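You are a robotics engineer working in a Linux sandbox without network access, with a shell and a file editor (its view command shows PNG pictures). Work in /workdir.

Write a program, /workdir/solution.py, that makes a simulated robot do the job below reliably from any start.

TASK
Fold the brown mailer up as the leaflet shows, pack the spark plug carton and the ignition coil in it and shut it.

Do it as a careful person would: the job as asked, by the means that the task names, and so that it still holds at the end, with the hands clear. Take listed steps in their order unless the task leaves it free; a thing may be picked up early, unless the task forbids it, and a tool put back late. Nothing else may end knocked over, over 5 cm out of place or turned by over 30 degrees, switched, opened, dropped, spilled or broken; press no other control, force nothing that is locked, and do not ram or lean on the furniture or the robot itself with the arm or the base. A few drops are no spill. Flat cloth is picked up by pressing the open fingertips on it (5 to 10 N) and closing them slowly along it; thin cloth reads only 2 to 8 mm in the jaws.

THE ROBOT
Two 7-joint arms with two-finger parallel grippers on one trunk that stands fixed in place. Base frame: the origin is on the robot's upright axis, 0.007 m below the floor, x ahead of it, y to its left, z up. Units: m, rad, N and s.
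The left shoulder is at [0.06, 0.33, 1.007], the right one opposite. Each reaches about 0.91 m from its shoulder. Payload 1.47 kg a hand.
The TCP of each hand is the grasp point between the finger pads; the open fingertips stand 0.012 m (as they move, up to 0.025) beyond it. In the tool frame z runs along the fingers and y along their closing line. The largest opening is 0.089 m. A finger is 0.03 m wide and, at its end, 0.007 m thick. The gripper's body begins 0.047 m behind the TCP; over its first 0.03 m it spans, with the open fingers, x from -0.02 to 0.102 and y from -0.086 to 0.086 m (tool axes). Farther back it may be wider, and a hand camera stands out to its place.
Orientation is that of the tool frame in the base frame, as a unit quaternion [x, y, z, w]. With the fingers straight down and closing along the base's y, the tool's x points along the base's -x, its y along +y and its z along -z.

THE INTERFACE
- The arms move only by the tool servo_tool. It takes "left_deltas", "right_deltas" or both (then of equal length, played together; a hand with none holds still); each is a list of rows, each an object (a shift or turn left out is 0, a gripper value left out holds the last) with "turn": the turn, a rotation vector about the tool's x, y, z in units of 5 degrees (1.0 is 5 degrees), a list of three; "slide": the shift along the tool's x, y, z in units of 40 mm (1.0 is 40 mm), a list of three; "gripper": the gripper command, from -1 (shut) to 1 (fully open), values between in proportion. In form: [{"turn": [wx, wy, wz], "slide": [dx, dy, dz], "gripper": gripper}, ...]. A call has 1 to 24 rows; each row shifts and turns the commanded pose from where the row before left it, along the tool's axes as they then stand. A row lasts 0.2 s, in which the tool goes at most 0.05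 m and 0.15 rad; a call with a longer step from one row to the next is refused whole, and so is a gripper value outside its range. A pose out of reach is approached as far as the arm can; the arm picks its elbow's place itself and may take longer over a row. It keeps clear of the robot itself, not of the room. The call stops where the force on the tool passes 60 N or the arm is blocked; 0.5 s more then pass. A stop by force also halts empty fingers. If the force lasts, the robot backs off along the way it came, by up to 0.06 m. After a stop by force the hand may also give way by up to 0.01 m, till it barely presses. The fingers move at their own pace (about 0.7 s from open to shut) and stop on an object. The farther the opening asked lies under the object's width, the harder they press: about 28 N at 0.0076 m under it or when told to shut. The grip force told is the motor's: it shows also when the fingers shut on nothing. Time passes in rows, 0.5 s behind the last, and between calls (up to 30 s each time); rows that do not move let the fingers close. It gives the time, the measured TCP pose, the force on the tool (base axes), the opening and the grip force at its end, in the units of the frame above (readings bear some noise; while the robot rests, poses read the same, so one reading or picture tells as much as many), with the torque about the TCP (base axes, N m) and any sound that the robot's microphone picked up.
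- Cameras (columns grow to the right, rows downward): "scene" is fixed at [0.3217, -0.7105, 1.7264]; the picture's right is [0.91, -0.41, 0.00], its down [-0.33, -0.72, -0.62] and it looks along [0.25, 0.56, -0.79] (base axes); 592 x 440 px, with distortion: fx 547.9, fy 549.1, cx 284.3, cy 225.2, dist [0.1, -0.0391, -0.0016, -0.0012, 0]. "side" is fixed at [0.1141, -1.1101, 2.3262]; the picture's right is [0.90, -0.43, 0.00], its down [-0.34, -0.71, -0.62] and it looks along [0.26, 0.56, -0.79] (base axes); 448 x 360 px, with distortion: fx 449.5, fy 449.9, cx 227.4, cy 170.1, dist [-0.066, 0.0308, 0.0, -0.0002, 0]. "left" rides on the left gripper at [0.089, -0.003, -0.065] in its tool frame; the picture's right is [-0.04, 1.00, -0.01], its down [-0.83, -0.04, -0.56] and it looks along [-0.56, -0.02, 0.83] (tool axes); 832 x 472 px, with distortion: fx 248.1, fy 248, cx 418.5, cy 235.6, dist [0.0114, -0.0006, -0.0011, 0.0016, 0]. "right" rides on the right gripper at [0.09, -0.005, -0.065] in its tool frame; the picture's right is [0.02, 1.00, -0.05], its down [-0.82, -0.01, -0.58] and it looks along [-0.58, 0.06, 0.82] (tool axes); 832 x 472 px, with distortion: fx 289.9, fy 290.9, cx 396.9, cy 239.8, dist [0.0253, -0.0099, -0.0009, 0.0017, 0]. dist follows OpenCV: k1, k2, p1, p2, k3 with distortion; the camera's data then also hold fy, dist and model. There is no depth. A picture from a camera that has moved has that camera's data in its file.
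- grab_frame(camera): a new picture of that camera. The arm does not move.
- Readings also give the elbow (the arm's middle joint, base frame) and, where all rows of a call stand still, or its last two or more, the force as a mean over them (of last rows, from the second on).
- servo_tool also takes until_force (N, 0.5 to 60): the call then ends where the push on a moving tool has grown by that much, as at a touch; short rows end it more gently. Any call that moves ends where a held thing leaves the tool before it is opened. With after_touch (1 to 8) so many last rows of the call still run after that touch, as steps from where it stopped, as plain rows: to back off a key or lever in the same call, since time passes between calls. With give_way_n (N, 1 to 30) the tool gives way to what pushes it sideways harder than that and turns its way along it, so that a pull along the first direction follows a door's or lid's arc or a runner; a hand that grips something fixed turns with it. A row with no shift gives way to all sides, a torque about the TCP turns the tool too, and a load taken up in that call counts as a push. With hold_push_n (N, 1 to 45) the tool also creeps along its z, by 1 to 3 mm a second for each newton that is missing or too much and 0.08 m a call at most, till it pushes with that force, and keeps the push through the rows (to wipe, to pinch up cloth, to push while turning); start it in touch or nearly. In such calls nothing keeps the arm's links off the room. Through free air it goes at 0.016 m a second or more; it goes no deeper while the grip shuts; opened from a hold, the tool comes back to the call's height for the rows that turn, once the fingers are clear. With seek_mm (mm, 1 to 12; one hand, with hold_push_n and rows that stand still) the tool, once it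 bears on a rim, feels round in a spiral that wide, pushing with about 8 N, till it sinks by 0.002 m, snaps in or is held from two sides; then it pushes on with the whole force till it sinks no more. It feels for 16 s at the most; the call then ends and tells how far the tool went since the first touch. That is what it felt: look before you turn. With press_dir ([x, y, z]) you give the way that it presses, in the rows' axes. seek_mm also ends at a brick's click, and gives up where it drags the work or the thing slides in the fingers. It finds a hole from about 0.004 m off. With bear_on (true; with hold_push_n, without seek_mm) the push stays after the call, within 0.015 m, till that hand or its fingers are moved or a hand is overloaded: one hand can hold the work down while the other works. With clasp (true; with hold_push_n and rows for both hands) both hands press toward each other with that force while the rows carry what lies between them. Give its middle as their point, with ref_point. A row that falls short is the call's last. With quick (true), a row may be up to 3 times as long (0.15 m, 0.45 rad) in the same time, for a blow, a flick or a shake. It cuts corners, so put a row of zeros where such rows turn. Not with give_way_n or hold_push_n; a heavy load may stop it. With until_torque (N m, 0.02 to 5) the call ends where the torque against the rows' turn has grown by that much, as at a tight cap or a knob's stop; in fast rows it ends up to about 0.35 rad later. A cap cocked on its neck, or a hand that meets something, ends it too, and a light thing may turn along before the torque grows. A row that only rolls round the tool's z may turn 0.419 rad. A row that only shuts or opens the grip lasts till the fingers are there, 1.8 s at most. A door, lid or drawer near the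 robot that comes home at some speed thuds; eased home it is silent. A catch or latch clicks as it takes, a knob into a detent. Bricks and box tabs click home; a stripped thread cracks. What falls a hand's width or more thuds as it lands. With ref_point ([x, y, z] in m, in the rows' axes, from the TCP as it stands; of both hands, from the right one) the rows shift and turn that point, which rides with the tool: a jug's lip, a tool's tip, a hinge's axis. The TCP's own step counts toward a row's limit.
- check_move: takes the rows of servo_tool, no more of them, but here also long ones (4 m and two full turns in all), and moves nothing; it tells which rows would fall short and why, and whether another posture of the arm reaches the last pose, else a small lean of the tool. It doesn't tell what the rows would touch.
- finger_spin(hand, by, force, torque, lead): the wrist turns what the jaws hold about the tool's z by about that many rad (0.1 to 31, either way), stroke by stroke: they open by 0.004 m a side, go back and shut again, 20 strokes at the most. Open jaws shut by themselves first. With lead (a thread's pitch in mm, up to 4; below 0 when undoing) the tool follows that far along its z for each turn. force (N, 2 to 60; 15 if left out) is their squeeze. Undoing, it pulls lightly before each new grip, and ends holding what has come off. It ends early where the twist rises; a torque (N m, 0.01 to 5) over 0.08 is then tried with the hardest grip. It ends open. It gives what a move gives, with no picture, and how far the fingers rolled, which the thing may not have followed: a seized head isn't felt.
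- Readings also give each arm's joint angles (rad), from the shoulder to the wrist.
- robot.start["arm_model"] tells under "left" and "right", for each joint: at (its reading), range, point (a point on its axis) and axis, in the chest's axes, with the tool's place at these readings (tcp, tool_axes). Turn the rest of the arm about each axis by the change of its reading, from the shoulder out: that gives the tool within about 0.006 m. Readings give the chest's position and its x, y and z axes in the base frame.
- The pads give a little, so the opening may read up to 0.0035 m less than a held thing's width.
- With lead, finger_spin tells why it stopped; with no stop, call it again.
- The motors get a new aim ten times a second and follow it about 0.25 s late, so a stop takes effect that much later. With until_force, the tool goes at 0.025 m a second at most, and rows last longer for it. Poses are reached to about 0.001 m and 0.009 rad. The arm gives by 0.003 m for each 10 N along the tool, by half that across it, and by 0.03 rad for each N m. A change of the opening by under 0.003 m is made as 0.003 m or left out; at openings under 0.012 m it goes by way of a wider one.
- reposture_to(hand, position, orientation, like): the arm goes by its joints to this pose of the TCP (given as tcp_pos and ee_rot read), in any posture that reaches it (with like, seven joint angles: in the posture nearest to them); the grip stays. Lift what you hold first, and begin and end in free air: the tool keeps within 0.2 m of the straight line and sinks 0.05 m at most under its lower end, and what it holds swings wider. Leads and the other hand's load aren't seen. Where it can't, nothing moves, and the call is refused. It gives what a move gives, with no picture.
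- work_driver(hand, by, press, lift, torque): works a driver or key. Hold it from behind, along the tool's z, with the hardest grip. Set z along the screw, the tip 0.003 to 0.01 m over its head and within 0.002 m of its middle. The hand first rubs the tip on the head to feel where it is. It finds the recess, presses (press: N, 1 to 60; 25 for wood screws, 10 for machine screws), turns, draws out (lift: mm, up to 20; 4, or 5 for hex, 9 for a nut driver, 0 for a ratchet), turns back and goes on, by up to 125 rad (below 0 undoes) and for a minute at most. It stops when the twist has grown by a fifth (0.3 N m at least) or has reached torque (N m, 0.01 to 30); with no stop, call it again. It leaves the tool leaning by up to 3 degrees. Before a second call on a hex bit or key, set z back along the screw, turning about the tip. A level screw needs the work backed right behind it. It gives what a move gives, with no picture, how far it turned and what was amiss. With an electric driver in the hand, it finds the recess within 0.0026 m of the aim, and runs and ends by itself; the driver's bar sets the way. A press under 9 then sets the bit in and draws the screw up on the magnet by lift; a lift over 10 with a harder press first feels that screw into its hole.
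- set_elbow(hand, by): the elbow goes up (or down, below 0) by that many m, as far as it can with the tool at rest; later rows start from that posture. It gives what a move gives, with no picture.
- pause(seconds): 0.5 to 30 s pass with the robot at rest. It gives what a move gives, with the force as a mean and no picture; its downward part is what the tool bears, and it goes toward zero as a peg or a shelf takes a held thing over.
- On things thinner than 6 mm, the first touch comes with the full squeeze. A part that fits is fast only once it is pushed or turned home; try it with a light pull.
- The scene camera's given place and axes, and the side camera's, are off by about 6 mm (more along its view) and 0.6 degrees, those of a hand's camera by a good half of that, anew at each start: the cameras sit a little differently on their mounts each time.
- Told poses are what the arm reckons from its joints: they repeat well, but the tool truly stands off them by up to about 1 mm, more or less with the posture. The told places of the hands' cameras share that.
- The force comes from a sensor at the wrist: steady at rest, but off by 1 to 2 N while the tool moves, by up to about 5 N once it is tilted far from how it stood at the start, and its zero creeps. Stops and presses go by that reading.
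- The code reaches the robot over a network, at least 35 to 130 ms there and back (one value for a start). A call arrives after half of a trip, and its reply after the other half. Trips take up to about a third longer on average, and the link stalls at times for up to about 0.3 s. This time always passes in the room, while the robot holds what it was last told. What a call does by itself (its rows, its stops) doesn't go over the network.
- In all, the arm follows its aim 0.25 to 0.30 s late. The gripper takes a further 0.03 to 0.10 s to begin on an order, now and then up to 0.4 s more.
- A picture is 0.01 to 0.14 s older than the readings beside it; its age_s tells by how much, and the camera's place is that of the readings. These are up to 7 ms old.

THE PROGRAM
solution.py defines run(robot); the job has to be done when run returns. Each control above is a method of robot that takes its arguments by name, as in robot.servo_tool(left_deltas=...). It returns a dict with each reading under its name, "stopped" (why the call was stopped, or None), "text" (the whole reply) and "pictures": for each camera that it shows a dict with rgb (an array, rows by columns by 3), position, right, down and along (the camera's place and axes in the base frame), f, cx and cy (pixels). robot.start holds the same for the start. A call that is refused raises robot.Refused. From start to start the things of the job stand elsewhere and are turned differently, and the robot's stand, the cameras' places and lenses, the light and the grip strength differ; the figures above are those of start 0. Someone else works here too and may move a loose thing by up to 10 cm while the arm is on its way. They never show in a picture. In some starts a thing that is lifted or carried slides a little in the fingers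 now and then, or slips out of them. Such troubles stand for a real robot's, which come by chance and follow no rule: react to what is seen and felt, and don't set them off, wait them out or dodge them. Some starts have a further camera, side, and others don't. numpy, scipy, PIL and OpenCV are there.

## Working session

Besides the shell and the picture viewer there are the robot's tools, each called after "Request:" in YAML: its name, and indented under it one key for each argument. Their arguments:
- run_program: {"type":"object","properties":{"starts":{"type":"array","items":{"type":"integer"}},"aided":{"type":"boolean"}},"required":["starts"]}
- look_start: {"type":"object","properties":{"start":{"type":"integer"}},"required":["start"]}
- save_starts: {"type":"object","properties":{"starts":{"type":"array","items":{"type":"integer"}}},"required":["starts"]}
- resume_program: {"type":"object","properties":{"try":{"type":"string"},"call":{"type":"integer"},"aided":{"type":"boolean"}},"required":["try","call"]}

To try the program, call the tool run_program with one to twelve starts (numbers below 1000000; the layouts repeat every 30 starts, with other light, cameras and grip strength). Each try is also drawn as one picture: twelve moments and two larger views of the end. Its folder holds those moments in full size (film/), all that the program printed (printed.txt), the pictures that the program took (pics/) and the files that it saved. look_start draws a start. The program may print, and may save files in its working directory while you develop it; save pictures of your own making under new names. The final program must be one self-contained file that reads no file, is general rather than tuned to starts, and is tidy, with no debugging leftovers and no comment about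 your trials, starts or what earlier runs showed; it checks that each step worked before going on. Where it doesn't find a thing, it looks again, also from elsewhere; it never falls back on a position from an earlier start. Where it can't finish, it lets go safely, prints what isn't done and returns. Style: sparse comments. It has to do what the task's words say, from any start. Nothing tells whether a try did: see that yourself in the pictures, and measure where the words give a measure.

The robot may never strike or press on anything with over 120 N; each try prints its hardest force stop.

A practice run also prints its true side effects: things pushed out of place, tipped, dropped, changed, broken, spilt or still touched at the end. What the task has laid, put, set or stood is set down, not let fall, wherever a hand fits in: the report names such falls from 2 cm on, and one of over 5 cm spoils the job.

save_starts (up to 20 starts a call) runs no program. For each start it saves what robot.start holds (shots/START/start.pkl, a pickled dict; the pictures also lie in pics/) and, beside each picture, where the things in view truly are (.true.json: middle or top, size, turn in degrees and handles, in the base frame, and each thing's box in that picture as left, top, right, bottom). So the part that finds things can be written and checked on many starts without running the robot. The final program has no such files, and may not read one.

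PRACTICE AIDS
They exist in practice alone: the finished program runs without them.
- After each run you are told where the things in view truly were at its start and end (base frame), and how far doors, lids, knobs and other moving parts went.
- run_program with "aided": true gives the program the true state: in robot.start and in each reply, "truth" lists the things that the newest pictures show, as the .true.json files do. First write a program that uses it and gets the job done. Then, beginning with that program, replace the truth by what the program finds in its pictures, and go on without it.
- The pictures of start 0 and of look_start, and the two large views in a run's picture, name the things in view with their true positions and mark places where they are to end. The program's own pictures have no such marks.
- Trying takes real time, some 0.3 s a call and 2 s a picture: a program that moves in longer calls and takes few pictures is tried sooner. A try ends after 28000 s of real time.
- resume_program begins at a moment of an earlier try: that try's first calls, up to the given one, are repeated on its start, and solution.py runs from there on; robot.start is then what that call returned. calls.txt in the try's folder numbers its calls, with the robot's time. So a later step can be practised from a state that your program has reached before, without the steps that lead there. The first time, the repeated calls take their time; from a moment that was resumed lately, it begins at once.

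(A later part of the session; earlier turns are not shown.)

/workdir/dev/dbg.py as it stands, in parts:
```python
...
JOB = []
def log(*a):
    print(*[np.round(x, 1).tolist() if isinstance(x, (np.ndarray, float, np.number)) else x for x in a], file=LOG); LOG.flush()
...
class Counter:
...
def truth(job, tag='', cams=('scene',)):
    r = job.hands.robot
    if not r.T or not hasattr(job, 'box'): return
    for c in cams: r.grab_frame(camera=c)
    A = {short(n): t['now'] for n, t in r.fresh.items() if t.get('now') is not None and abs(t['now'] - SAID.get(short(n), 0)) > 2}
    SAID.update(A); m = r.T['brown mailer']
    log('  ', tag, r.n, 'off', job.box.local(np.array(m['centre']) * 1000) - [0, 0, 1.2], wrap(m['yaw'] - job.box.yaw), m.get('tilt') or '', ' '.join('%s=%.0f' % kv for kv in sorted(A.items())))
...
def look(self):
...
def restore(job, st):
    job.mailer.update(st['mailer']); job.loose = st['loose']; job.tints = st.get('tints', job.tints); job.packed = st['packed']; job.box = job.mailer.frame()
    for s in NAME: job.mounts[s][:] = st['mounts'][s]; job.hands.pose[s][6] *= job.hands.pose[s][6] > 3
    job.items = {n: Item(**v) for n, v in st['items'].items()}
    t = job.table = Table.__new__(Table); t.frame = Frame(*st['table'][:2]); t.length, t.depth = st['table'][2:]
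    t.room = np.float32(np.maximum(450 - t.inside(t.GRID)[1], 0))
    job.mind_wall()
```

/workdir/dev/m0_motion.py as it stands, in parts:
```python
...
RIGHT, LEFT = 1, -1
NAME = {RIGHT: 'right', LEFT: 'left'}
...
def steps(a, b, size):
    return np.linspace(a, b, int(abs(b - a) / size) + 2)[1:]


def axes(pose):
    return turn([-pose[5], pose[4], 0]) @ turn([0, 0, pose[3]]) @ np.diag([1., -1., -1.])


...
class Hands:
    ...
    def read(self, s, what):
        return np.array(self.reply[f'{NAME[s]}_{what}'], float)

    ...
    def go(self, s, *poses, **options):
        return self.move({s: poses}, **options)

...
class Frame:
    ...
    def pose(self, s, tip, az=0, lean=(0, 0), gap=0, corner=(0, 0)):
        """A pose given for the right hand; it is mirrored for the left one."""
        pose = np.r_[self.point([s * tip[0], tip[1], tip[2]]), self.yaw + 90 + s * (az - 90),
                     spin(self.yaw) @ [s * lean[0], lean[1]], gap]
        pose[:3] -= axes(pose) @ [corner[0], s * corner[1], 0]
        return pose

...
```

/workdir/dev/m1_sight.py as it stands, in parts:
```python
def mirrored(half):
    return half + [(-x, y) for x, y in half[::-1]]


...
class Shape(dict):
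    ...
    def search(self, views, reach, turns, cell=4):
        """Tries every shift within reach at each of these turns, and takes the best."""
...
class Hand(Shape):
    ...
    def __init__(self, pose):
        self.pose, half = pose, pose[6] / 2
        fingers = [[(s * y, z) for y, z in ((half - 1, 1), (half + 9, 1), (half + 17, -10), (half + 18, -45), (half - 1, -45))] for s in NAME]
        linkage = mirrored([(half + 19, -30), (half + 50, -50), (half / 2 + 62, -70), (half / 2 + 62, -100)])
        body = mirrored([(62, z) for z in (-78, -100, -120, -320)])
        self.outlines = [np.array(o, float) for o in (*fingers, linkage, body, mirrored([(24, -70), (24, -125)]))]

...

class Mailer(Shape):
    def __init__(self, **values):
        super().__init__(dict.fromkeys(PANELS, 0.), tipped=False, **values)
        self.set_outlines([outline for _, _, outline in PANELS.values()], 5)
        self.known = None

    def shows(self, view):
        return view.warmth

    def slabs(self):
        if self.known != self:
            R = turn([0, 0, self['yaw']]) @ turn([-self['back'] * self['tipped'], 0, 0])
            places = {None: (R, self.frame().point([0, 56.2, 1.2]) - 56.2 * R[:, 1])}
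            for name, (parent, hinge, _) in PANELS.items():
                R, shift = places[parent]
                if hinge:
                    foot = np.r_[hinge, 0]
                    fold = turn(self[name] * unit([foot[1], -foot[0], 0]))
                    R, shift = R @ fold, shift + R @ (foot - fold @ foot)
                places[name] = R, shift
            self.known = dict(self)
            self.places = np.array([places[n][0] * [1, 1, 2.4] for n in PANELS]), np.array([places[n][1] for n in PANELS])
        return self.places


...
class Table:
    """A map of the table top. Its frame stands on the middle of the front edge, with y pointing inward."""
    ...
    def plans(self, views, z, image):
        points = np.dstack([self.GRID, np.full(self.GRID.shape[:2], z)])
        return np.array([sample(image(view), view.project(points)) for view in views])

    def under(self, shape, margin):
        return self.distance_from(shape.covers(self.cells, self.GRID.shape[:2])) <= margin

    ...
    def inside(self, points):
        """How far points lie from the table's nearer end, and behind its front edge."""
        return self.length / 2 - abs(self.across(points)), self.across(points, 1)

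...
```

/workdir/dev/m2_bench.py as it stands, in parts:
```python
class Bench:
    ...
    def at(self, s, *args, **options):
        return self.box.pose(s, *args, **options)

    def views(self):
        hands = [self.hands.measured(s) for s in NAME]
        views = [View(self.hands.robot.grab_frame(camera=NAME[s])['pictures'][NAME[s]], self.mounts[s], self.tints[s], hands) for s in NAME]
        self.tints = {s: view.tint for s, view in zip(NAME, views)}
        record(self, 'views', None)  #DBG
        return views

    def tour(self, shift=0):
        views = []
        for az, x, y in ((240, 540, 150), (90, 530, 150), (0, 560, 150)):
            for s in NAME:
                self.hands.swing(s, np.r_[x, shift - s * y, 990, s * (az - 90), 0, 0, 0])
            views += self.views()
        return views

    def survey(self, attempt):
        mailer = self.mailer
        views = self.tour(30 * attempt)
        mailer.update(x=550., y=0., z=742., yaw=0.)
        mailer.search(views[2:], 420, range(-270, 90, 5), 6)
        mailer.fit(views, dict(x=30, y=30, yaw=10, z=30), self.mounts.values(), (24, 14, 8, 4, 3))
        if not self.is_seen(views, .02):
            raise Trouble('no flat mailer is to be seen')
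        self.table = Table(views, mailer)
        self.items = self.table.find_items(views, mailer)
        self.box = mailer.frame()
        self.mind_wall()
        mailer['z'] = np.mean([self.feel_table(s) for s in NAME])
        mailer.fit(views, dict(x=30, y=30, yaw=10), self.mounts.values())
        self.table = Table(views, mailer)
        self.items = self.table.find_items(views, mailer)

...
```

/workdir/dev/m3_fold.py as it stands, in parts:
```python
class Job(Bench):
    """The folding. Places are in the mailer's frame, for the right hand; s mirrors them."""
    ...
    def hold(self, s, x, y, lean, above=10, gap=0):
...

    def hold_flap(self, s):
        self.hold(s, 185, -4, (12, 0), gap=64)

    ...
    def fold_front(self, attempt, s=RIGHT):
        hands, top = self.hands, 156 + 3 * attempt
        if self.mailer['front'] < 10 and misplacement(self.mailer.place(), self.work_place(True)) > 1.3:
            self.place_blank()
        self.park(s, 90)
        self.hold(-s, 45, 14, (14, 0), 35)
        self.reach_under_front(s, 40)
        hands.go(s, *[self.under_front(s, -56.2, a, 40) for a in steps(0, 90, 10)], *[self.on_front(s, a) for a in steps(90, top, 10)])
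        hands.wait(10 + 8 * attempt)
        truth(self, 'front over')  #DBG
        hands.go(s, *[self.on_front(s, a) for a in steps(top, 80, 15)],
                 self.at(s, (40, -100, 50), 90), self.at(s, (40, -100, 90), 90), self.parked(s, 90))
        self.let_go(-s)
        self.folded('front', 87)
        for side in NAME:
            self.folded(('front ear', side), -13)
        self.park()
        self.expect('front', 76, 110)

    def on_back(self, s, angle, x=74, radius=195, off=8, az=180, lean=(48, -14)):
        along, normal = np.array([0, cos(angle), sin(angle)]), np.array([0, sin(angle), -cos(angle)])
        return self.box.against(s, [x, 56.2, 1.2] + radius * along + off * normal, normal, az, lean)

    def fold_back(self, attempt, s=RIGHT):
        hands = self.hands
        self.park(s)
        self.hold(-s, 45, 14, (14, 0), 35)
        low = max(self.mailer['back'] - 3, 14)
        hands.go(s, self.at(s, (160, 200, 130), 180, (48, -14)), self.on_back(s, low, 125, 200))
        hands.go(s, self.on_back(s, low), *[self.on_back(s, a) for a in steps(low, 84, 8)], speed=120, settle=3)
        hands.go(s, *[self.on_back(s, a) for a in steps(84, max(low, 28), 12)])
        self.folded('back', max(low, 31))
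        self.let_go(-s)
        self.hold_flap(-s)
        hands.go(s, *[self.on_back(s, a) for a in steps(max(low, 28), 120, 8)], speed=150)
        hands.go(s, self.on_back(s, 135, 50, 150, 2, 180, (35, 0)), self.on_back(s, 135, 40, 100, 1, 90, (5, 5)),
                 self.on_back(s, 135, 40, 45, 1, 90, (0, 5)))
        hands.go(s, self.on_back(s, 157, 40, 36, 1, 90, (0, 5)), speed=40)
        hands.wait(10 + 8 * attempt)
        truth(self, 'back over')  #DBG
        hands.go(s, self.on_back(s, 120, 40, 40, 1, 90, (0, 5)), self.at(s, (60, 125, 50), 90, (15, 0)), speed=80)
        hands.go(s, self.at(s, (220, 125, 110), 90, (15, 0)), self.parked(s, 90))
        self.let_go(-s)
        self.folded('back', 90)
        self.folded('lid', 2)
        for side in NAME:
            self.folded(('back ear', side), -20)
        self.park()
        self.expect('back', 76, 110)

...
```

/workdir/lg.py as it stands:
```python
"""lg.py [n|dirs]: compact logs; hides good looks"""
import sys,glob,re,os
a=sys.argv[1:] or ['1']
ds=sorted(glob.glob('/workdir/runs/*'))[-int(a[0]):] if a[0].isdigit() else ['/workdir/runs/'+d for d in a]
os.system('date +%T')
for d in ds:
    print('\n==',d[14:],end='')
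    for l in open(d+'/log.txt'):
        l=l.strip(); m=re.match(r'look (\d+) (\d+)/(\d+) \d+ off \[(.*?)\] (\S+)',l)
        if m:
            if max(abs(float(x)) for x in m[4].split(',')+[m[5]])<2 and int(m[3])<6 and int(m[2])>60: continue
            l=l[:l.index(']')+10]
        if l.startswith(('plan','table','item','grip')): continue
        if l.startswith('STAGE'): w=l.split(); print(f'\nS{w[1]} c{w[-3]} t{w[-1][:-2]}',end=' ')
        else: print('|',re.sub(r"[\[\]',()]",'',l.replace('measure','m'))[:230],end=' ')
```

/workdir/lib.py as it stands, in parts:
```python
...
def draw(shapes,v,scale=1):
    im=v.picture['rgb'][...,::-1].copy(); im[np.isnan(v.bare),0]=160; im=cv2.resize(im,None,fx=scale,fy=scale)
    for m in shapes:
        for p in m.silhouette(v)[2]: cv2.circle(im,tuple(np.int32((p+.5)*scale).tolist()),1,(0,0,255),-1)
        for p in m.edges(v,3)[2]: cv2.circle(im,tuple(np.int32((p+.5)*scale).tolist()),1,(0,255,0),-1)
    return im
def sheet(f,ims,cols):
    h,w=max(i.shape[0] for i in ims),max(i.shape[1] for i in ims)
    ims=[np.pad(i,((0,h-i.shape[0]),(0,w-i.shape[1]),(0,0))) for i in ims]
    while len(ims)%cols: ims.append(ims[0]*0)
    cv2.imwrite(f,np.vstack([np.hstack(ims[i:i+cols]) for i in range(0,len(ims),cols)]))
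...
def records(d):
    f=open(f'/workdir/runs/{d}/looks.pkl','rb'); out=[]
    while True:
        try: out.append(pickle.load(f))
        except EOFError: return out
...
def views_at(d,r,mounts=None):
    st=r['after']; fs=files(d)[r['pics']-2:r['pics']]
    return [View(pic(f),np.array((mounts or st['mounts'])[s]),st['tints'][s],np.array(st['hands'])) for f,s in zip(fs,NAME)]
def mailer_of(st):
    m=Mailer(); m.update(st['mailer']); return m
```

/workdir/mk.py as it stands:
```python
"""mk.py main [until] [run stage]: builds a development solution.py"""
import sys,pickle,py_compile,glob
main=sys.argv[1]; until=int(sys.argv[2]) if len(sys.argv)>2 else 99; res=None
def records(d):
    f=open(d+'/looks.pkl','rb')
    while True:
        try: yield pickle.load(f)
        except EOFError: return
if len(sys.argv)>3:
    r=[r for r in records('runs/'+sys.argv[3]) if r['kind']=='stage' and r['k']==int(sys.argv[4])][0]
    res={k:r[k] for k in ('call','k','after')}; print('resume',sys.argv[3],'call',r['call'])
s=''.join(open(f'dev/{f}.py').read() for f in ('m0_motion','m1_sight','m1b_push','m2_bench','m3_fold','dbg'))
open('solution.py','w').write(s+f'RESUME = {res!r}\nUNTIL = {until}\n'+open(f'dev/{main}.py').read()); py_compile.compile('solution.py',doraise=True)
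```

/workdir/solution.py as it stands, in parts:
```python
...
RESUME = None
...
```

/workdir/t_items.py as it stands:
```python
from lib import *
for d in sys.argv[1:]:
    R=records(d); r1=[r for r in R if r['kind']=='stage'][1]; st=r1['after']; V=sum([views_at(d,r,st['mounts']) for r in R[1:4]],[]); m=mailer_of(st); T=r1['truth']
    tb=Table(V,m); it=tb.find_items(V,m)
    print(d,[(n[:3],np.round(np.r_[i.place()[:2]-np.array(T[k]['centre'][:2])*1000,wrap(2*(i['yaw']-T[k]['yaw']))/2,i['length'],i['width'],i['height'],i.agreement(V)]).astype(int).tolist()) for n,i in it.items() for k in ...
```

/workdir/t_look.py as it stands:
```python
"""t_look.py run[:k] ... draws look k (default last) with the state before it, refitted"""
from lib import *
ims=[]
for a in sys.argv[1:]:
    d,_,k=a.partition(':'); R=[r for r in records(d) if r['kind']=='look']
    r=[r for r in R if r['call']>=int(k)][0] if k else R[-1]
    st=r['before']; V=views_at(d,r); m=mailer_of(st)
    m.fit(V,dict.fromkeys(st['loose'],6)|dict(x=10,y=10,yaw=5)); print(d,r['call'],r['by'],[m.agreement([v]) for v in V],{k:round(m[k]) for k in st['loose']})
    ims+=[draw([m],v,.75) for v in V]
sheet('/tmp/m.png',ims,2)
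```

View /tmp/m.png

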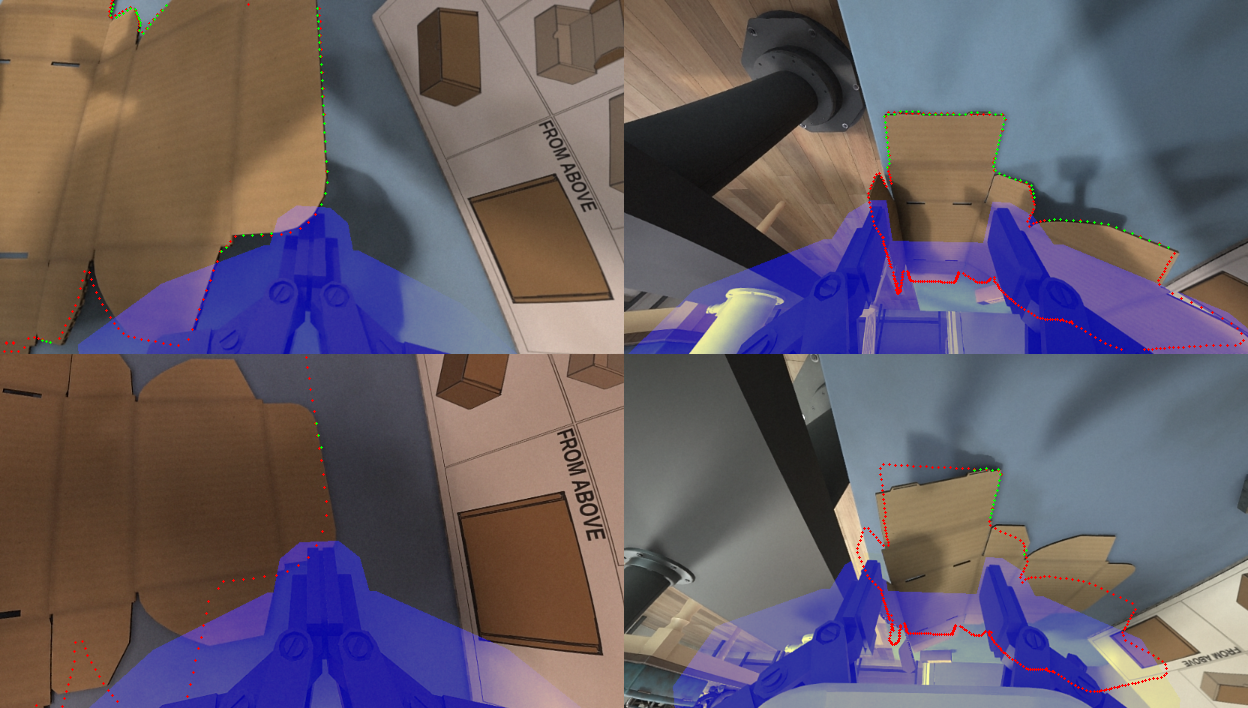

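```bash
cd /workdir && cat runs/046_start7/log.txt | tail -22 | cut -c1-260; echo; cat runs/046_start28/log.txt | tail -22 | cut -c1-260; ls runs/046_start7 runs/046_start7/film
```

```text
   measure front fit 87.0 true 88.0 
STAGE 3 fold the back wall call 232 t 411.3
   look 3 184/0 237 off [-1.3, 5.8, 20.9] -0.9 22 
   look 1 64/0 242 off [-1.2, 1.0, -0.1] -0.7  
   look 5 127/2 249 off [0.8, 2.3, -0.1] 0.4  bw=31
   look 1 74/0 254 off [1.6, 1.9, -0.1] 0.3  
   back over 259 off [1.6, 1.9, 0.9] 0.3  
   look 4 76/0 268 off [0.5, -0.0, 0.9] -0.4  
   measure back fit 89.4 true 30.7 STALE
STAGE 4 fold the right ears call 268 t 477.8
   look 1 51/3 271 off [0.8, -0.9, 0.9] -0.7  
   look 1 47/0 274 off [1.2, -0.7, -0.1] 0.1  
   look 1 101/0 282 off [-0.3, -0.0, -0.1] -0.5  
   look 1 97/0 287 off [-1.4, -0.1, -0.1] -0.5  bw=29
   look 2 65/0 292 off [1.2, 0.8, -0.1] -0.4  
LOOKFAIL 298
   look 0 102/25 298 off [0.0, 0.0, -0.1] 0.0  bw=24
   look 6 117/0 304 off [0.1, 0.1, -0.1] -0.4  rfe=83
   look 0 118/0 307 off [0.1, 0.1, -0.1] -0.4  
   measure ('back ear', 1) fit 0.4 true 0.3 
FAILED the fold stands at 0 degrees
   failed 310 off [0.1, 0.1, -0.1] -0.4  

   look 0 161/0 142 off [0.1, -0.5, -0.6] 0.4  bw=22
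   look 2 67/0 147 off [1.2, -1.6, -0.6] 0.7  
   front over 152 off [1.2, 0.4, -0.6] 1.7  fw=153 lfe=-47 rfe=-47
   look 4 304/7 159 off [-0.6, 3.8, 21.4] 0.3 22 fw=91 lfe=-24 rfe=-24
   measure front fit 86.6 true 90.7 
STAGE 3 fold the back wall call 159 t 258.9
   look 2 189/6 164 off [-0.8, 2.4, 21.4] 0.4 22 
   look 3 77/1 169 off [-0.6, 0.7, -0.6] -0.2  
   look 7 218/0 176 off [-0.4, 3.2, 21.4] -0.1 22 
   look 2 77/0 181 off [-1.1, -0.0, -0.6] -0.1  
   back over 186 off [-1.1, -0.0, -0.6] -0.1  
   look 1 131/0 196 off [-0.2, 0.3, 0.4] 0.0  
   measure back fit 90.0 true 21.5 STALE
STAGE 4 fold the right ears call 196 t 325.6
   look 2 159/2 199 off [0.1, 1.8, 0.4] 0.4  
   look 2 84/0 202 off [-0.7, 1.4, 0.4] 0.9  
   look 1 141/0 210 off [0.1, 0.2, 0.4] 0.1  
   look 1 110/0 215 off [-0.3, -0.7, 0.4] 0.0  
   look 1 78/0 220 off [-1.0, -1.1, -0.6] 0.1  
   look 54 102/0 226 off [-1.3, -0.3, -0.6] 0.2  bw=16
FAILED the mailer has moved
   failed 229 off [-1.3, -0.3, -0.6] 0.2  
runs/046_start7:
calls.txt
film
film.png
log.txt
looks.pkl
pics
printed.txt
solution.py
trace.txt

runs/046_start7/film:
00_0s.png
01_28s.png
02_60s.png
03_86s.png
04_117s.png
05_145s.png
06_220s.png
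07_285s.png
08_356s.png
09_411s.png
10_531s.png
11_532s.png
```

```bash
cd /workdir && python3 - <<'E'
import re
p='dev/m1_sight.py'; s=open(p).read()
old=s[s.index("        fingers = [[(s * y, z)"):s.index("class Mailer(Shape)")]
new='''        finger = [(half - 1, 1), (half + 8, 1), (half + 15, -10), (half + 16, -45), (half - 1, -45)]
        link = [(half, -40), (half + 16, -36), (half + 36, -56), (half / 2 + 50, -75), (half / 2 + 48, -100), (12, -100)]
        body = mirrored([(55, -88), (60, -100), (60, -120), (60, -320)])
        self.outlines = [np.array(o) * (s, 1.) for o in (finger, link) for s in NAME]
        self.outlines += [np.array(body), np.array(mirrored([(24, -70), (24, -125)]))]

    def slabs(self):
        R = axes(self.pose)
        return ([R[:, [1, 2, 0]] * [1, 1, width] for width in (33, 33, 33, 33, 84, 80)],
                self.pose[:3] + np.outer([0, 0, 0, 0, -14, 75], R[:, 0]))


'''
s=s.replace(old,new); open(p,'w').write(s)
p='dev/m3_fold.py'; s=open(p).read()
s=s.replace("x=74, radius=195, off=8,","x=68, radius=184, off=12,")
old=s[s.index("        self.hold(-s, 45, 14, (14, 0), 35)\n        low"):s.index("        hands.go(s, self.on_back(s, 135, 50")]
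new='''        self.hold_flap(-s, 45)
        low = max(self.mailer['back'] - 3, 14)
        hands.go(s, self.at(s, (160, 200, 130), 180, (48, -14)), self.on_back(s, low, 125, 196), self.on_back(s, low, 90, 190))
        truth(self, 'entry', (NAME[s],))  #DBG
        hands.go(s, self.on_back(s, low), *[self.on_back(s, a) for a in steps(low, 120, 8)], speed=130)
        truth(self, 'b120', ('scene', NAME[s]))  #DBG
'''
s=s.replace(old,new).replace("""    def hold_flap(self, s):
        self.hold(s, 185, -4, (12, 0), gap=64)""","""    def hold_flap(self, s, above=10):
        self.hold(s, 185, -4, (12, 0), above, 64)""")
open(p,'w').write(s)
E
python3 t_look.py 046_start7:249 046_start28:176; python3 t_items.py 046_start7 046_start0 046_start28; python3 mk.py x_all 99 046_start7 3
```

```text
046_start7 249 confirm [(46, np.int64(5)), (121, np.int64(0))] {('front ear', -1): -13, ('front ear', 1): -13, 'back': 32, 'front': 109}
046_start28 176 confirm [(8, np.int64(19)), (22, np.int64(75))] {('front ear', -1): -22, ('front ear', 1): -24, 'back': 29, 'front': 91}
046_start7 [('coi', [-2, 0, 0, 54, 32, 16, 136, 3])]
046_start0 [('coi', [4, -2, -1, 52, 33, 14, 99, 7]), ('car', [0, -1, 0, 98, 33, 27, 163, 21])]
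046_start28 [('coi', [-2, 4, -1, 65, 37, 13, 177, 16]), ('car', [1, 1, 0, 91, 29, 26, 143, 4])]
resume 046_start7 call 232
```

View /tmp/m.png

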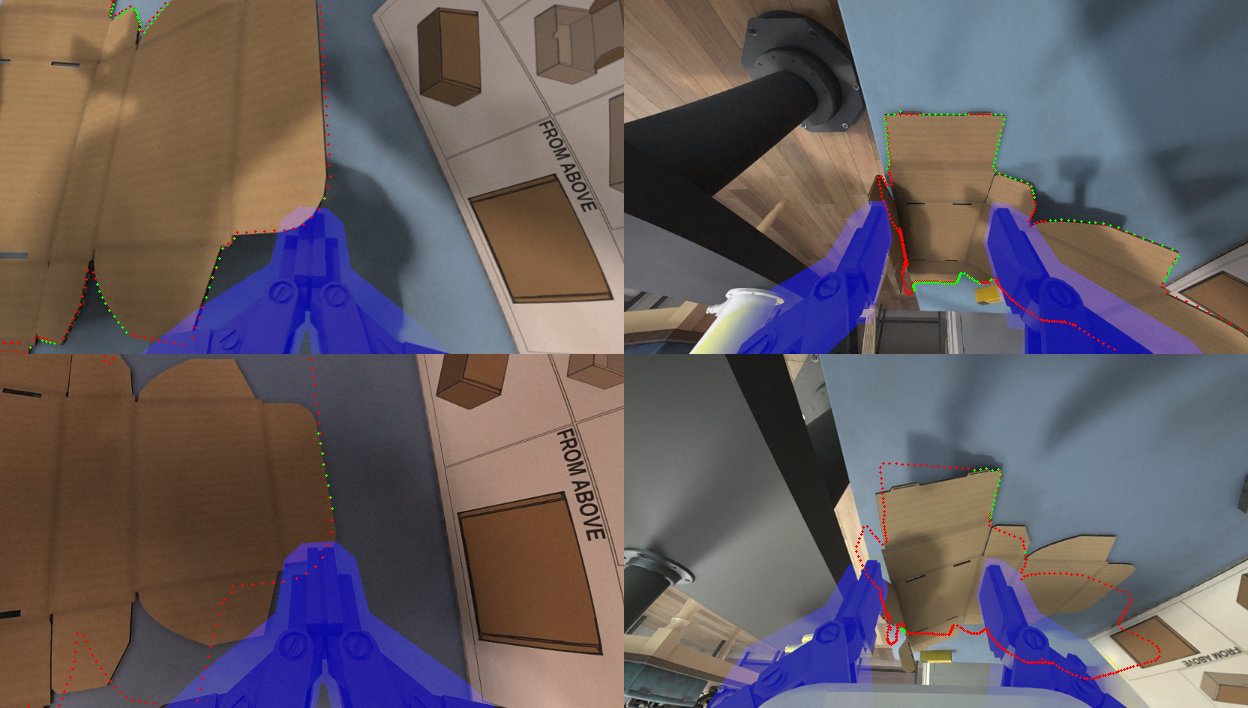

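```bash
cd /workdir && cat > /tmp/a.py <<'E'
from lib import *
d='046_start7'
R=records(d); r1=[r for r in R if r['kind']=='stage'][1]; st=r1['after']; V=sum([views_at(d,r,st['mounts']) for r in R[1:4]],[]); m=mailer_of(st); T=r1['truth']
tb=Table(V,m); self=tb; mailer=m; views=V
bare = self.plans(views, mailer['z'] + 6, lambda view: view.bare * (view.dark < .75))
ends, front = self.inside(self.GRID)
taken = (np.nansum(bare, 0) < .5) & (ends > 0) & (front > 0) & (front < self.depth) & ~self.under(mailer, 4)
op=ndimage.binary_opening(taken, iterations=2)
im=np.dstack([np.isfinite(bare).sum(0)*40,taken*120+op*130,self.under(mailer,0)*150]).astype(np.uint8)
print([(k,np.round(T[k]['centre'],3)) for k in T if 'carton' in k or 'coil' in k])
ims=[draw([m],v,.5) for v in V]
sheet('/tmp/m.png',ims+[cv2.resize(np.rot90(im[150:520,50:420]).copy(),(300,236))],3)
E
PYTHONPATH=. python3 /tmp/a.py
```

```text
Traceback (most recent call last):
  File "/tmp/a.py", line 1, in <module>
    from lib import *
  File "/workdir/lib.py", line 3, in <module>
    if os.path.exists(f'/workdir/dev/{f}.py'): exec(compile(open(f'/workdir/dev/{f}.py').read(),f,'exec'))
                                               ~~~~^^^^^^^^^^^^^^^^^^^^^^^^^^^^^^^^^^^^^^^^^^^^^^^^^^^^^^^
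  File "m0_motion", line 4, in <module>
    def pic(f):
    ^^^^^^^^^^
ModuleNotFoundError: No module named 'cv2'
```

View /tmp/m.png

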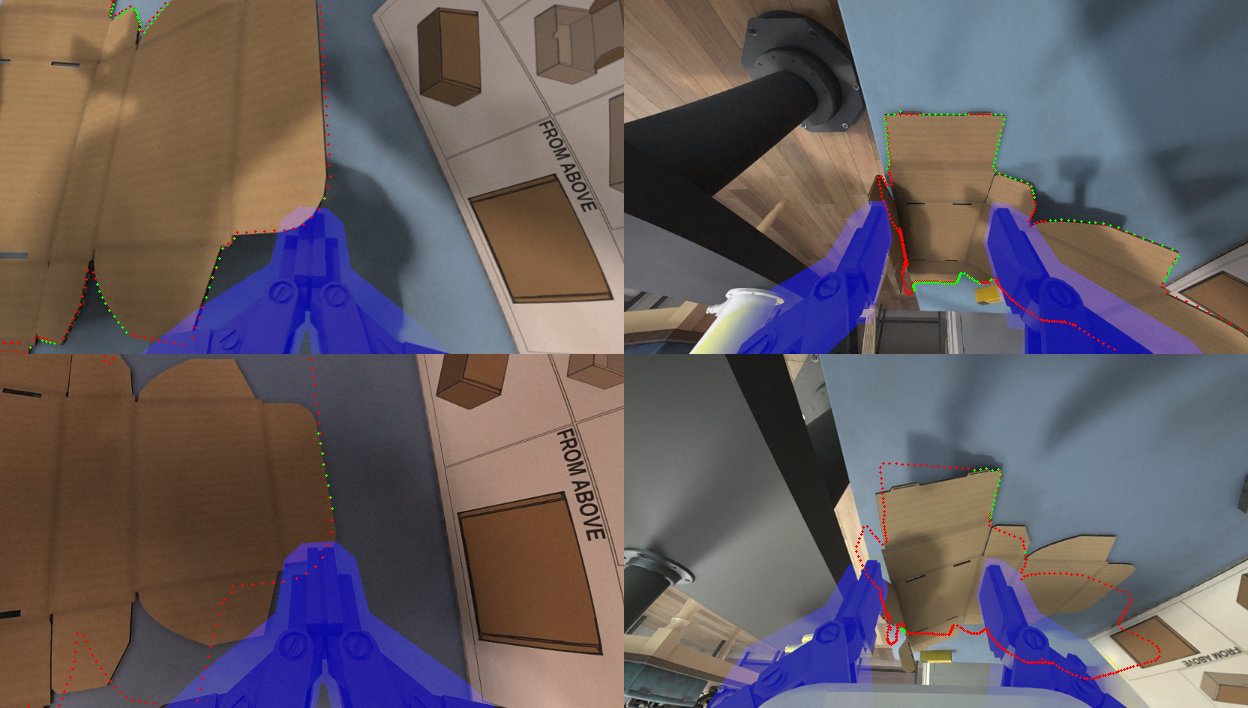

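```bash
cd /workdir && cp /tmp/a.py t_map.py && python3 t_map.py
```

```text
[('spark plug carton', array([ 0.7, -0.3,  0.8])), ('ignition coil', array([0.7, 0.2, 0.8]))]
```

View /tmp/m.png

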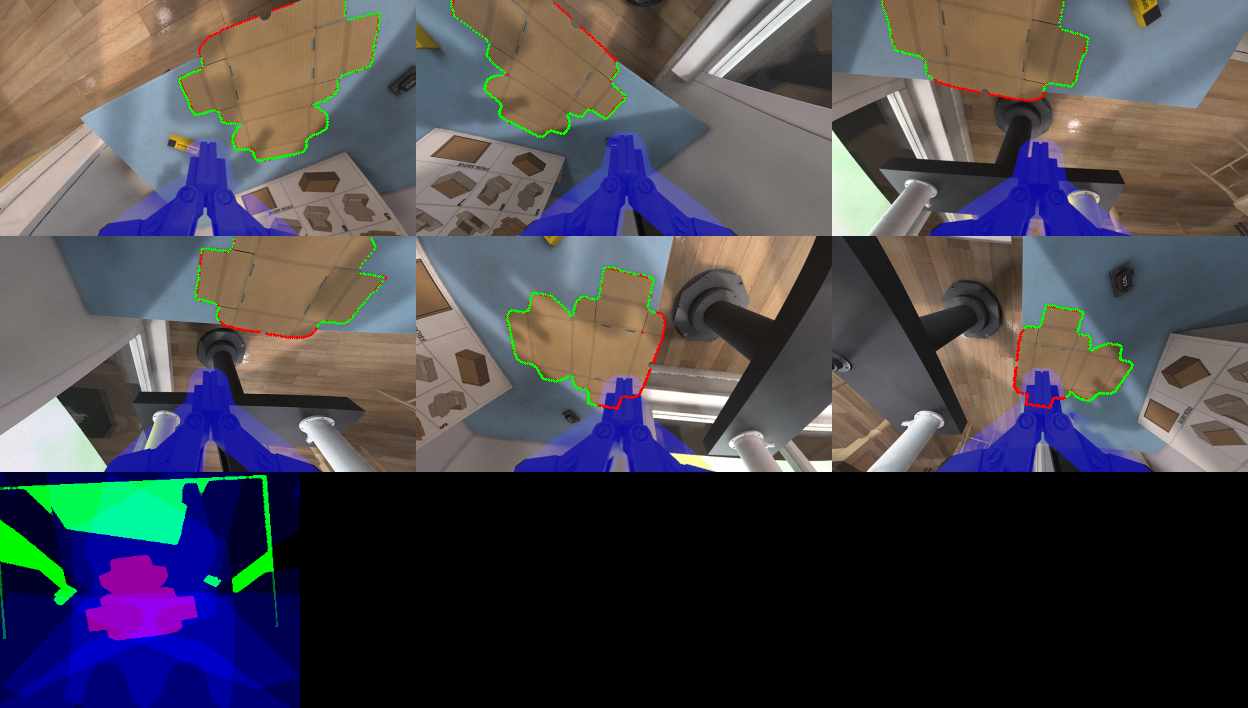

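```bash
cd /workdir && python3 - <<'E'
p='dev/m1_sight.py'; s=open(p).read()
s=s.replace("taken = (np.nansum(bare, 0) < .5) & (ends > 0)","taken = (np.fmax.reduce(bare) < .5) & (ends > 0)")
open(p,'w').write(s)
p='dev/m2_bench.py'; s=open(p).read()
s=s.replace("((240, 540, 150), (90, 530, 150), (0, 560, 150))","((240, 540, 150), (190, 570, 190), (90, 530, 150), (0, 560, 150))").replace("mailer.search(views[2:]","mailer.search(views[4:]")
open(p,'w').write(s)
E
python3 t_items.py 046_start7 046_start0 046_start28; python3 mk.py x_all 99 046_start7 3
```

```text
046_start7 [('coi', [-2, 0, 0, 54, 32, 16, 136, 3]), ('car', [1, 3, 0, 92, 28, 26, 89, 3])]
046_start0 [('coi', [4, -2, -1, 52, 33, 14, 99, 7]), ('car', [0, -1, 0, 98, 33, 27, 163, 21])]
046_start28 [('coi', [-2, 4, -1, 65, 37, 13, 177, 16]), ('car', [1, 1, 0, 91, 29, 26, 143, 4])]
resume 046_start7 call 232
```

Request:
resume_program:
  try: "046_start7"
  call: 232
  aided: true

```text
start 7: the program ran to its end; ended at 511 s after 61 calls; force stops 0; side effects: rt box left inner is still touched; rt box hangs over the edge; picture: runs/047_start7/film.png
truly, at the start (base frame, m): brown mailer middle [0.593, -0.028, 0.739], turned -100.0 degrees; spark plug carton middle [0.674, -0.309, 0.752], turned 40.0 degrees; brown mailer inside top [0.597, -0.029, 0.741], turned -100.0 degrees; ignition coil middle [0.748, 0.234, 0.75], turned 121.0 degrees; brown mailer left front ear middle [0.531, 0.095, 0.739], turned to -0.0 degrees (shut 90.0, open 0.0); brown mailer right front ear middle [0.494, -0.124, 0.739], turned to -0.0 degrees (shut 90.0, open 0.0); brown mailer front wall middle [0.511, -0.014, 0.739], turned to -0.0 degrees (shut 90.0, open 0.0); brown mailer right inner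 wall middle [0.564, -0.202, 0.739], turned to 0.0 degrees (shut 90.0, open 0.0); brown mailer right wall top middle [0.569, -0.173, 0.739], turned to 0.0 degrees (shut 90.0, open 0.0); brown mailer right outer wall middle [0.574, -0.144, 0.739], turned to -0.0 degrees (shut 90.0, open 0.0); brown mailer left outer wall middle [0.613, 0.087, 0.739], turned to -0.0 degrees (shut 90.0, open 0.0); brown mailer left wall top middle [0.618, 0.117, 0.739], turned to 0.0 degrees (shut 90.0, open 0.0); brown mailer left inner wall middle [0.623, 0.146, 0.739], turned to 0.0 degrees (shut 90.0, open 0.0); brown mailer right back ear middle [0.656, -0.152, 0.739], turned to 0.0 degrees (shut 90.0, open 0.0)
truly, at the end (base frame, m): brown mailer middle [0.54, -0.048, 0.739], turned -103.0 degrees; spark plug carton middle [0.674, -0.309, 0.752], turned 40.0 degrees; brown mailer inside top [0.544, -0.049, 0.741], turned -103.0 degrees; ignition coil middle [0.748, 0.234, 0.75], turned 121.0 degrees; brown mailer left inner wall middle [0.581, 0.124, 0.739], turned to 0.2 degrees (shut 90.0, open 0.0); brown mailer left wall top middle [0.574, 0.095, 0.739], turned to -0.2 degrees (shut 90.0, open 0.0); brown mailer left outer wall middle [0.567, 0.066, 0.739], turned to -0.0 degrees (shut 90.0, open 0.0); brown mailer left front ear middle [0.498, 0.075, 0.763], turned to -12.9 degrees (shut 90.0, open 0.0); brown mailer right back ear middle [0.594, -0.175, 0.747], turned to -0.8 degrees (shut 90.0, open 0.0); brown mailer left back ear middle [0.645, 0.042, 0.747], turned to 0.5 degrees (shut 90.0, open 0.0); brown mailer right wall top middle [0.507, -0.191, 0.739], turned to 0.1 degrees (shut 90.0, open 0.0); brown mailer right inner wall middle [0.5, -0.22, 0.74], turned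 to 0.1 degrees (shut 90.0, open 0.0); brown mailer right outer wall middle [0.514, -0.162, 0.739], turned to 0.0 degrees (shut 90.0, open 0.0); brown mailer right lid wing middle [0.676, -0.182, 0.772], turned to 0.0 degrees (shut 90.0, open 0.0); brown mailer right front ear middle [0.448, -0.14, 0.763], turned to -12.9 degrees (shut 90.0, open 0.0); brown mailer back wall middle [0.621, -0.067, 0.748], turned to 17.2 degrees (shut 90.0, open 0.0)
truly, parts that move: brown mailer left front ear turns from 90 (shut) to 0 (open) degrees: -0 at the start, -27.7 to 0.2 on the way, -12.9 at the end; brown mailer right front ear turns from 90 (shut) to 0 (open) degrees: -0 at the start, -27.7 to -0 on the way, -12.9 at the end; brown mailer front wall turns from 90 (shut) to 0 (open) degrees: -0 at the start, -2.4 to 148 on the way, 73 at the end; brown mailer right inner wall turns from 90 (shut) to 0 (open) degrees: 0 at the start, 0 to 0.1 on the way, 0.1 at the end; brown mailer right wall top turns from 90 (shut) to 0 (open) degrees: 0 at the start, 0 to 0.1 on the way, 0.1 at the end; brown mailer right outer wall turns from 90 (shut) to 0 (open) degrees: -0 at the start, -0 to 0.7 on the way, 0 at the end; brown mailer left outer wall turns from 90 (shut) to 0 (open) degrees: -0 at the start, -0.7 to 0.8 on the way, -0 at the end; brown mailer left wall top turns from 90 (shut) to 0 (open) degrees: 0 at the start, -0.3 to 0.2 on the way, -0.2 at the end
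```

```bash
cd /workdir && python3 lg.py 1
```

```text
10:11:59

== 047_start7
S3 c232 t411 | look 1 242/0 237 off -0.2 4.5 20.9 -0.4 22  | entry 244 off -1.7 0.2 -0.1 -0.5 | b120 247 off -1.7 0.2 -0.1 -0.5  bw=17 | back over 251 off -1.7 0.2 -0.1 -0.5 | LOOKFAIL 260 | look 0 36/39 260 off 0.0 0.0 16.9 0.0 17 | m back fit 90 true 17.2 STALE 
S4 c260 t464 | LOOKFAIL 263 | look 0 41/180 263 off 0.0 0.0 16.9 0.0 17 | look 5 247/0 266 off -0.2 1.4 16.9 -0.3 17  | look 5 363/0 274 off 1.0 2.5 17.9 -0.6 18 | look 1 271/9 279 off 0.2 2.3 17.9 -0.7 18 | FAILED the mailer has moved | failed 293 off 0.1 -0.5 -0.1 0.1 
```

```bash
cd /workdir && cat runs/047_start7/trace.txt | head -12 | cut -c1-150; ls runs/047_start7/pics | head -30 | grep png | tr '\n' ' '; cat mont.py
```

```text
233 415.9 r tip 240.3 -9.3 150.0 | err 0.3 0.7 -0.0 -0 0 0 | F 0.8 -0.1 -0.3 | w 0.0 | q -0.2 0.0 0.2 2.2 0.2 0.9 -1.6 | el -0.33  R
234 417.6 l tip -240.7 -9.8 149.0 | err -0.7 0.2 -1.0 0 0 -0 | F 0.6 -0.1 -0.1 | w 0.0 | q 0.3 0.2 -0.0 1.9 0.2 1.0 1.6 | el 0.30  
235 419.0 l tip -171.4 -3.7 87.4 | err -0.1 0.3 -0.5 0 -0 -0 | F 0.4 -0.3 0.1 | w 63.9 | q 0.3 0.4 0.0 1.9 0.3 0.8 1.6 | el 0.28  
238 420.3 l tip -171.6 -3.5 47.2 | err -0.3 0.5 -0.7 0 0 -0 | F 0.2 -0.2 -0.2 | w 63.9 | q 0.3 0.5 0.0 1.9 0.3 0.7 1.6 | el 0.27  
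239 424.3 l tip -171.8 -2.5 5.5 | err -0.5 1.5 10.6 0 0 -0 | F -0.2 -0.4 0.9 | w 63.9 | q 0.3 0.6 0.0 1.9 0.3 0.6 1.6 | el 0.26 STOP 
240 425.9 l tip -171.7 -3.4 4.6 | err 0.0 -0.9 -0.9 0 -1 0 | F 0.7 -3.7 25.8 | w 67.2 | q 0.3 0.6 0.0 1.9 0.3 0.6 1.6 | el 0.26  
243 429.6 r tip 90.2 243.7 36.8 | err 0.2 -0.3 -1.3 -0 -0 0 | F 1.0 0.1 -0.2 | w 0.0 | q -0.2 1.0 0.3 1.2 0.8 0.8 -2.1 | el -0.37  
245 434.7 r tip 67.2 -16.6 170.9 | err -0.8 0.3 -0.6 -0 0 0 | F 1.0 -0.0 -0.2 | w 0.0 | q -0.4 -0.0 0.5 2.4 1.3 0.8 -2.3 | el -0.32  
248 439.3 r tip 39.8 31.9 39.8 | err -0.2 0.2 -0.5 -0 -0 0 | F 0.6 -0.0 -0.4 | w 0.0 | q 0.3 0.6 0.1 1.7 -0.0 0.9 0.5 | el -0.27  
249 440.5 r tip 39.8 25.0 19.6 | err -0.2 -0.1 -0.6 -0 -0 0 | F 0.6 -0.0 -0.3 | w 0.0 | q 0.3 0.6 0.1 1.7 -0.0 0.9 0.5 | el -0.27  
252 454.2 r tip 59.3 125.2 50.0 | err -0.7 0.2 -0.0 0 -0 -0 | F 0.6 0.4 -0.4 | w 0.0 | q 0.1 0.7 0.2 1.5 0.2 0.8 0.2 | el -0.31  
253 457.4 r tip 239.8 -9.6 150.7 | err -0.2 0.4 0.7 -0 0 0 | F 0.6 0.1 -0.4 | w 0.0 | q -0.2 0.0 0.2 2.2 0.2 0.9 -0.1 | el -0.33  
271_left.png 275_right.png 276_left.png 281_right.png 282_left.png 284_right.png 286_scene.png 287_right.png 291_scene.png 298_scene.png 299_right.png 300_left.png 302_right.png 303_left.png 305_right.png import sys,cv2,numpy as np
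# mont.py out cols scale files...
out,cols,sc=sys.argv[1],int(sys.argv[2]),float(sys.argv[3])
ims=[cv2.imread(f) for f in sys.argv[4:]]
ims=[cv2.resize(i,None,fx=sc,fy=sc,interpolation=cv2.INTER_CUBIC if sc>1 else cv2.INTER_AREA) for i in ims]
H=max(i.shape[0] for i in ims);W=max(i.shape[1] for i in ims)
rows=(len(ims)+cols-1)//cols
o=np.zeros((rows*H,cols*W,3),np.uint8)
for k,(i,f) in enumerate(zip(ims,sys.argv[4:])):
    cv2.putText(i,f.split('/')[-1][:-4],(3,13),0,.45,(0,255,0),1)
    o[k//cols*H:k//cols*H+i.shape[0],k%cols*W:k%cols*W+i.shape[1]]=i
cv2.imwrite(out,o)
```

```bash
cd /workdir && P=runs/047_start7/pics; python3 mont.py /tmp/m.png 2 .7 $P/284_right.png $P/287_right.png
```

```text
(no output)
```

View /tmp/m.png

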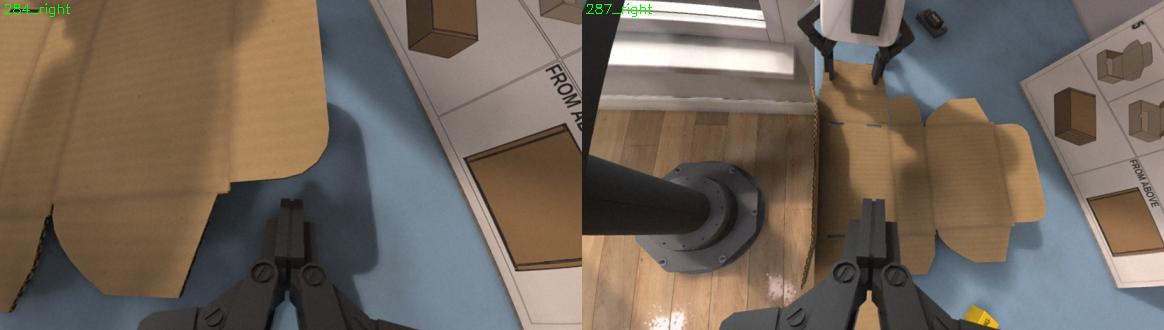

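```bash
cd /workdir && cat > dev/x_exp.py <<'E'
def run(robot):
    self = job = Job(Counter(robot, 244)); JOB.append(job); restore(job, RESUME['after']); hands = job.hands; s = RIGHT
    job.look(); log(job.mailer['back'], job.mailer['tipped'])
    for a, x in ((18, 80), (18, 68), (26, 68), (36, 68), (50, 68), (70, 68)):
        hands.go(s, self.on_back(s, a, x), speed=100); truth(self, 'a%d' % a, ('right', 'left'))
E
python3 mk.py x_exp 99 046_start7 3
```

```text
resume 046_start7 call 232
```

Request:
resume_program:
  try: "047_start7"
  call: 244
  aided: true

```text
start 7: the program ran to its end; ended at 439 s after 20 calls; force stops 0; side effects: rt box left inner is still touched; picture: runs/048_start7/film.png
truly, at the start (base frame, m): brown mailer middle [0.593, -0.028, 0.739], turned -100.0 degrees; spark plug carton middle [0.674, -0.309, 0.752], turned 40.0 degrees; brown mailer inside top [0.597, -0.029, 0.741], turned -100.0 degrees; ignition coil middle [0.748, 0.234, 0.75], turned 121.0 degrees; brown mailer left front ear middle [0.531, 0.095, 0.739], turned to -0.0 degrees (shut 90.0, open 0.0); brown mailer right front ear middle [0.494, -0.124, 0.739], turned to -0.0 degrees (shut 90.0, open 0.0); brown mailer front wall middle [0.511, -0.014, 0.739], turned to -0.0 degrees (shut 90.0, open 0.0); brown mailer right inner wall middle [0.564, -0.202, 0.739], turned to 0.0 degrees (shut 90.0, open 0.0); brown mailer right wall top middle [0.569, -0.173, 0.739], turned to 0.0 degrees (shut 90.0, open 0.0); brown mailer right outer wall middle [0.574, -0.144, 0.739], turned to -0.0 degrees (shut 90.0, open 0.0); brown mailer left outer wall middle [0.613, 0.087, 0.739], turned to -0.0 degrees (shut 90.0, open 0.0); brown mailer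 left wall top middle [0.618, 0.117, 0.739], turned to 0.0 degrees (shut 90.0, open 0.0); brown mailer left inner wall middle [0.623, 0.146, 0.739], turned to 0.0 degrees (shut 90.0, open 0.0); brown mailer right back ear middle [0.656, -0.152, 0.739], turned to 0.0 degrees (shut 90.0, open 0.0)
truly, at the end (base frame, m): brown mailer middle [0.557, -0.066, 0.74], turned -96.0 degrees; spark plug carton middle [0.674, -0.309, 0.752], turned 40.0 degrees; brown mailer inside top [0.561, -0.067, 0.741], turned -96.0 degrees; ignition coil middle [0.748, 0.234, 0.75], turned 121.0 degrees; brown mailer left inner wall middle [0.575, 0.109, 0.739], turned to 0.3 degrees (shut 90.0, open 0.0); brown mailer left wall top middle [0.572, 0.08, 0.739], turned to -0.1 degrees (shut 90.0, open 0.0); brown mailer left outer wall middle [0.569, 0.05, 0.74], turned to -0.2 degrees (shut 90.0, open 0.0); brown mailer left front ear middle [0.505, 0.05, 0.765], turned to -12.9 degrees (shut 90.0, open 0.0); brown mailer left back ear middle [0.648, 0.036, 0.748], turned to 0.4 degrees (shut 90.0, open 0.0); brown mailer right lid wing middle [0.708, -0.182, 0.773], turned to 0.7 degrees (shut 90.0, open 0.0); brown mailer lid middle [0.717, -0.083, 0.772], turned to -1.0 degrees (shut 90.0, open 0.0); brown mailer left lid wing middle [0.728, 0.016, 0.773], turned to 0.1 degrees (shut 90.0, open 0.0); brown mailer front wall middle [0.5, -0.061, 0.766], turned to 87.9 degrees (shut 90.0, open 0.0); brown mailer right back ear middle [0.626, -0.185, 0.747], turned to -0.0 degrees (shut 90.0, open 0.0); brown mailer tuck flap middle [0.791, -0.09, 0.795], turned to -0.0 degrees (shut 90.0, open 0.0); brown mailer back wall middle [0.639, -0.075, 0.748], turned to 17.9 degrees (shut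 90.0, open 0.0)
truly, parts that move: brown mailer left front ear turns from 90 (shut) to 0 (open) degrees: -0 at the start, -12.9 to -0 on the way, -12.9 at the end; brown mailer right front ear turns from 90 (shut) to 0 (open) degrees: -0 at the start, -12.9 to -0 on the way, -12.9 at the end; brown mailer front wall turns from 90 (shut) to 0 (open) degrees: -0 at the start, -0 to 88 on the way, 87.9 at the end; brown mailer right inner wall turns from 90 (shut) to 0 (open) degrees: 0 at the start, 0 to 0 on the way, 0 at the end; brown mailer right wall top turns from 90 (shut) to 0 (open) degrees: 0 at the start, 0 to 0 on the way, -0 at the end; brown mailer right outer wall turns from 90 (shut) to 0 (open) degrees: -0 at the start, -0 to 0.1 on the way, 0.1 at the end; brown mailer left outer wall turns from 90 (shut) to 0 (open) degrees: -0 at the start, -0.2 to 2.7 on the way, -0.2 at the end; brown mailer left wall top turns from 90 (shut) to 0 (open) degrees: 0 at the start, -0.2 to 1.7 on the way, -0.1 at the end
```

```bash
cd /workdir && cat runs/048_start7/log.txt; cut -c1-100 runs/048_start7/trace.txt; python3 mont.py /tmp/m.png 3 .5 $(ls runs/048_start7/pics/*right.png | tail -6)
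```

```text
   look 1 108/0 246 off [-0.3, 0.9, -0.1] -0.2  bw=22 fw=88 lfe=-13
21.1 False
   a18 249 off [-0.3, 0.9, -0.1] -0.2  
   a18 252 off [-0.3, 0.9, -0.1] -0.2  
   a26 255 off [-0.3, 0.9, 1.9] -0.2 1 bw=27
   a36 258 off [-0.3, 0.9, 4.9] -0.2 3 bw=33
   a50 261 off [-0.3, 0.9, 12.9] -0.2 6 bw=41 l=4 low=3
   a70 264 off [-0.3, 0.9, 0.9] -0.2  bw=18 l=-1 low=-0
247 431.0 r tip 81.0 238.3 36.7 | err 1.0 -0.1 0.6 0 0 0 | F 1.2 0.2 -0.3 | w 0.0 | q -0.2 1.0 0.3 1
250 432.2 r tip 68.3 237.9 36.6 | err 0.3 -0.5 0.5 0 -0 -0 | F 1.1 0.0 -0.1 | w 0.0 | q -0.2 1.0 0.4
253 434.2 r tip 67.6 232.4 62.2 | err -0.4 0.5 1.3 0 -0 -0 | F 1.3 0.0 -0.4 | w 0.0 | q -0.2 1.0 0.4
256 435.4 r tip 67.8 218.1 90.7 | err -0.2 -0.7 0.3 -0 -0 -0 | F 1.3 0.2 -0.8 | w 0.0 | q -0.2 0.9 0
259 437.6 r tip 68.1 193.1 128.9 | err 0.1 1.0 1.5 0 -0 -0 | F 1.2 0.3 -0.6 | w 0.0 | q -0.2 0.7 0.4
262 439.2 r tip 68.9 138.9 167.1 | err 0.9 -0.5 0.4 0 -0 -0 | F 1.4 0.0 -0.3 | w 0.0 | q -0.3 0.5 0.
```

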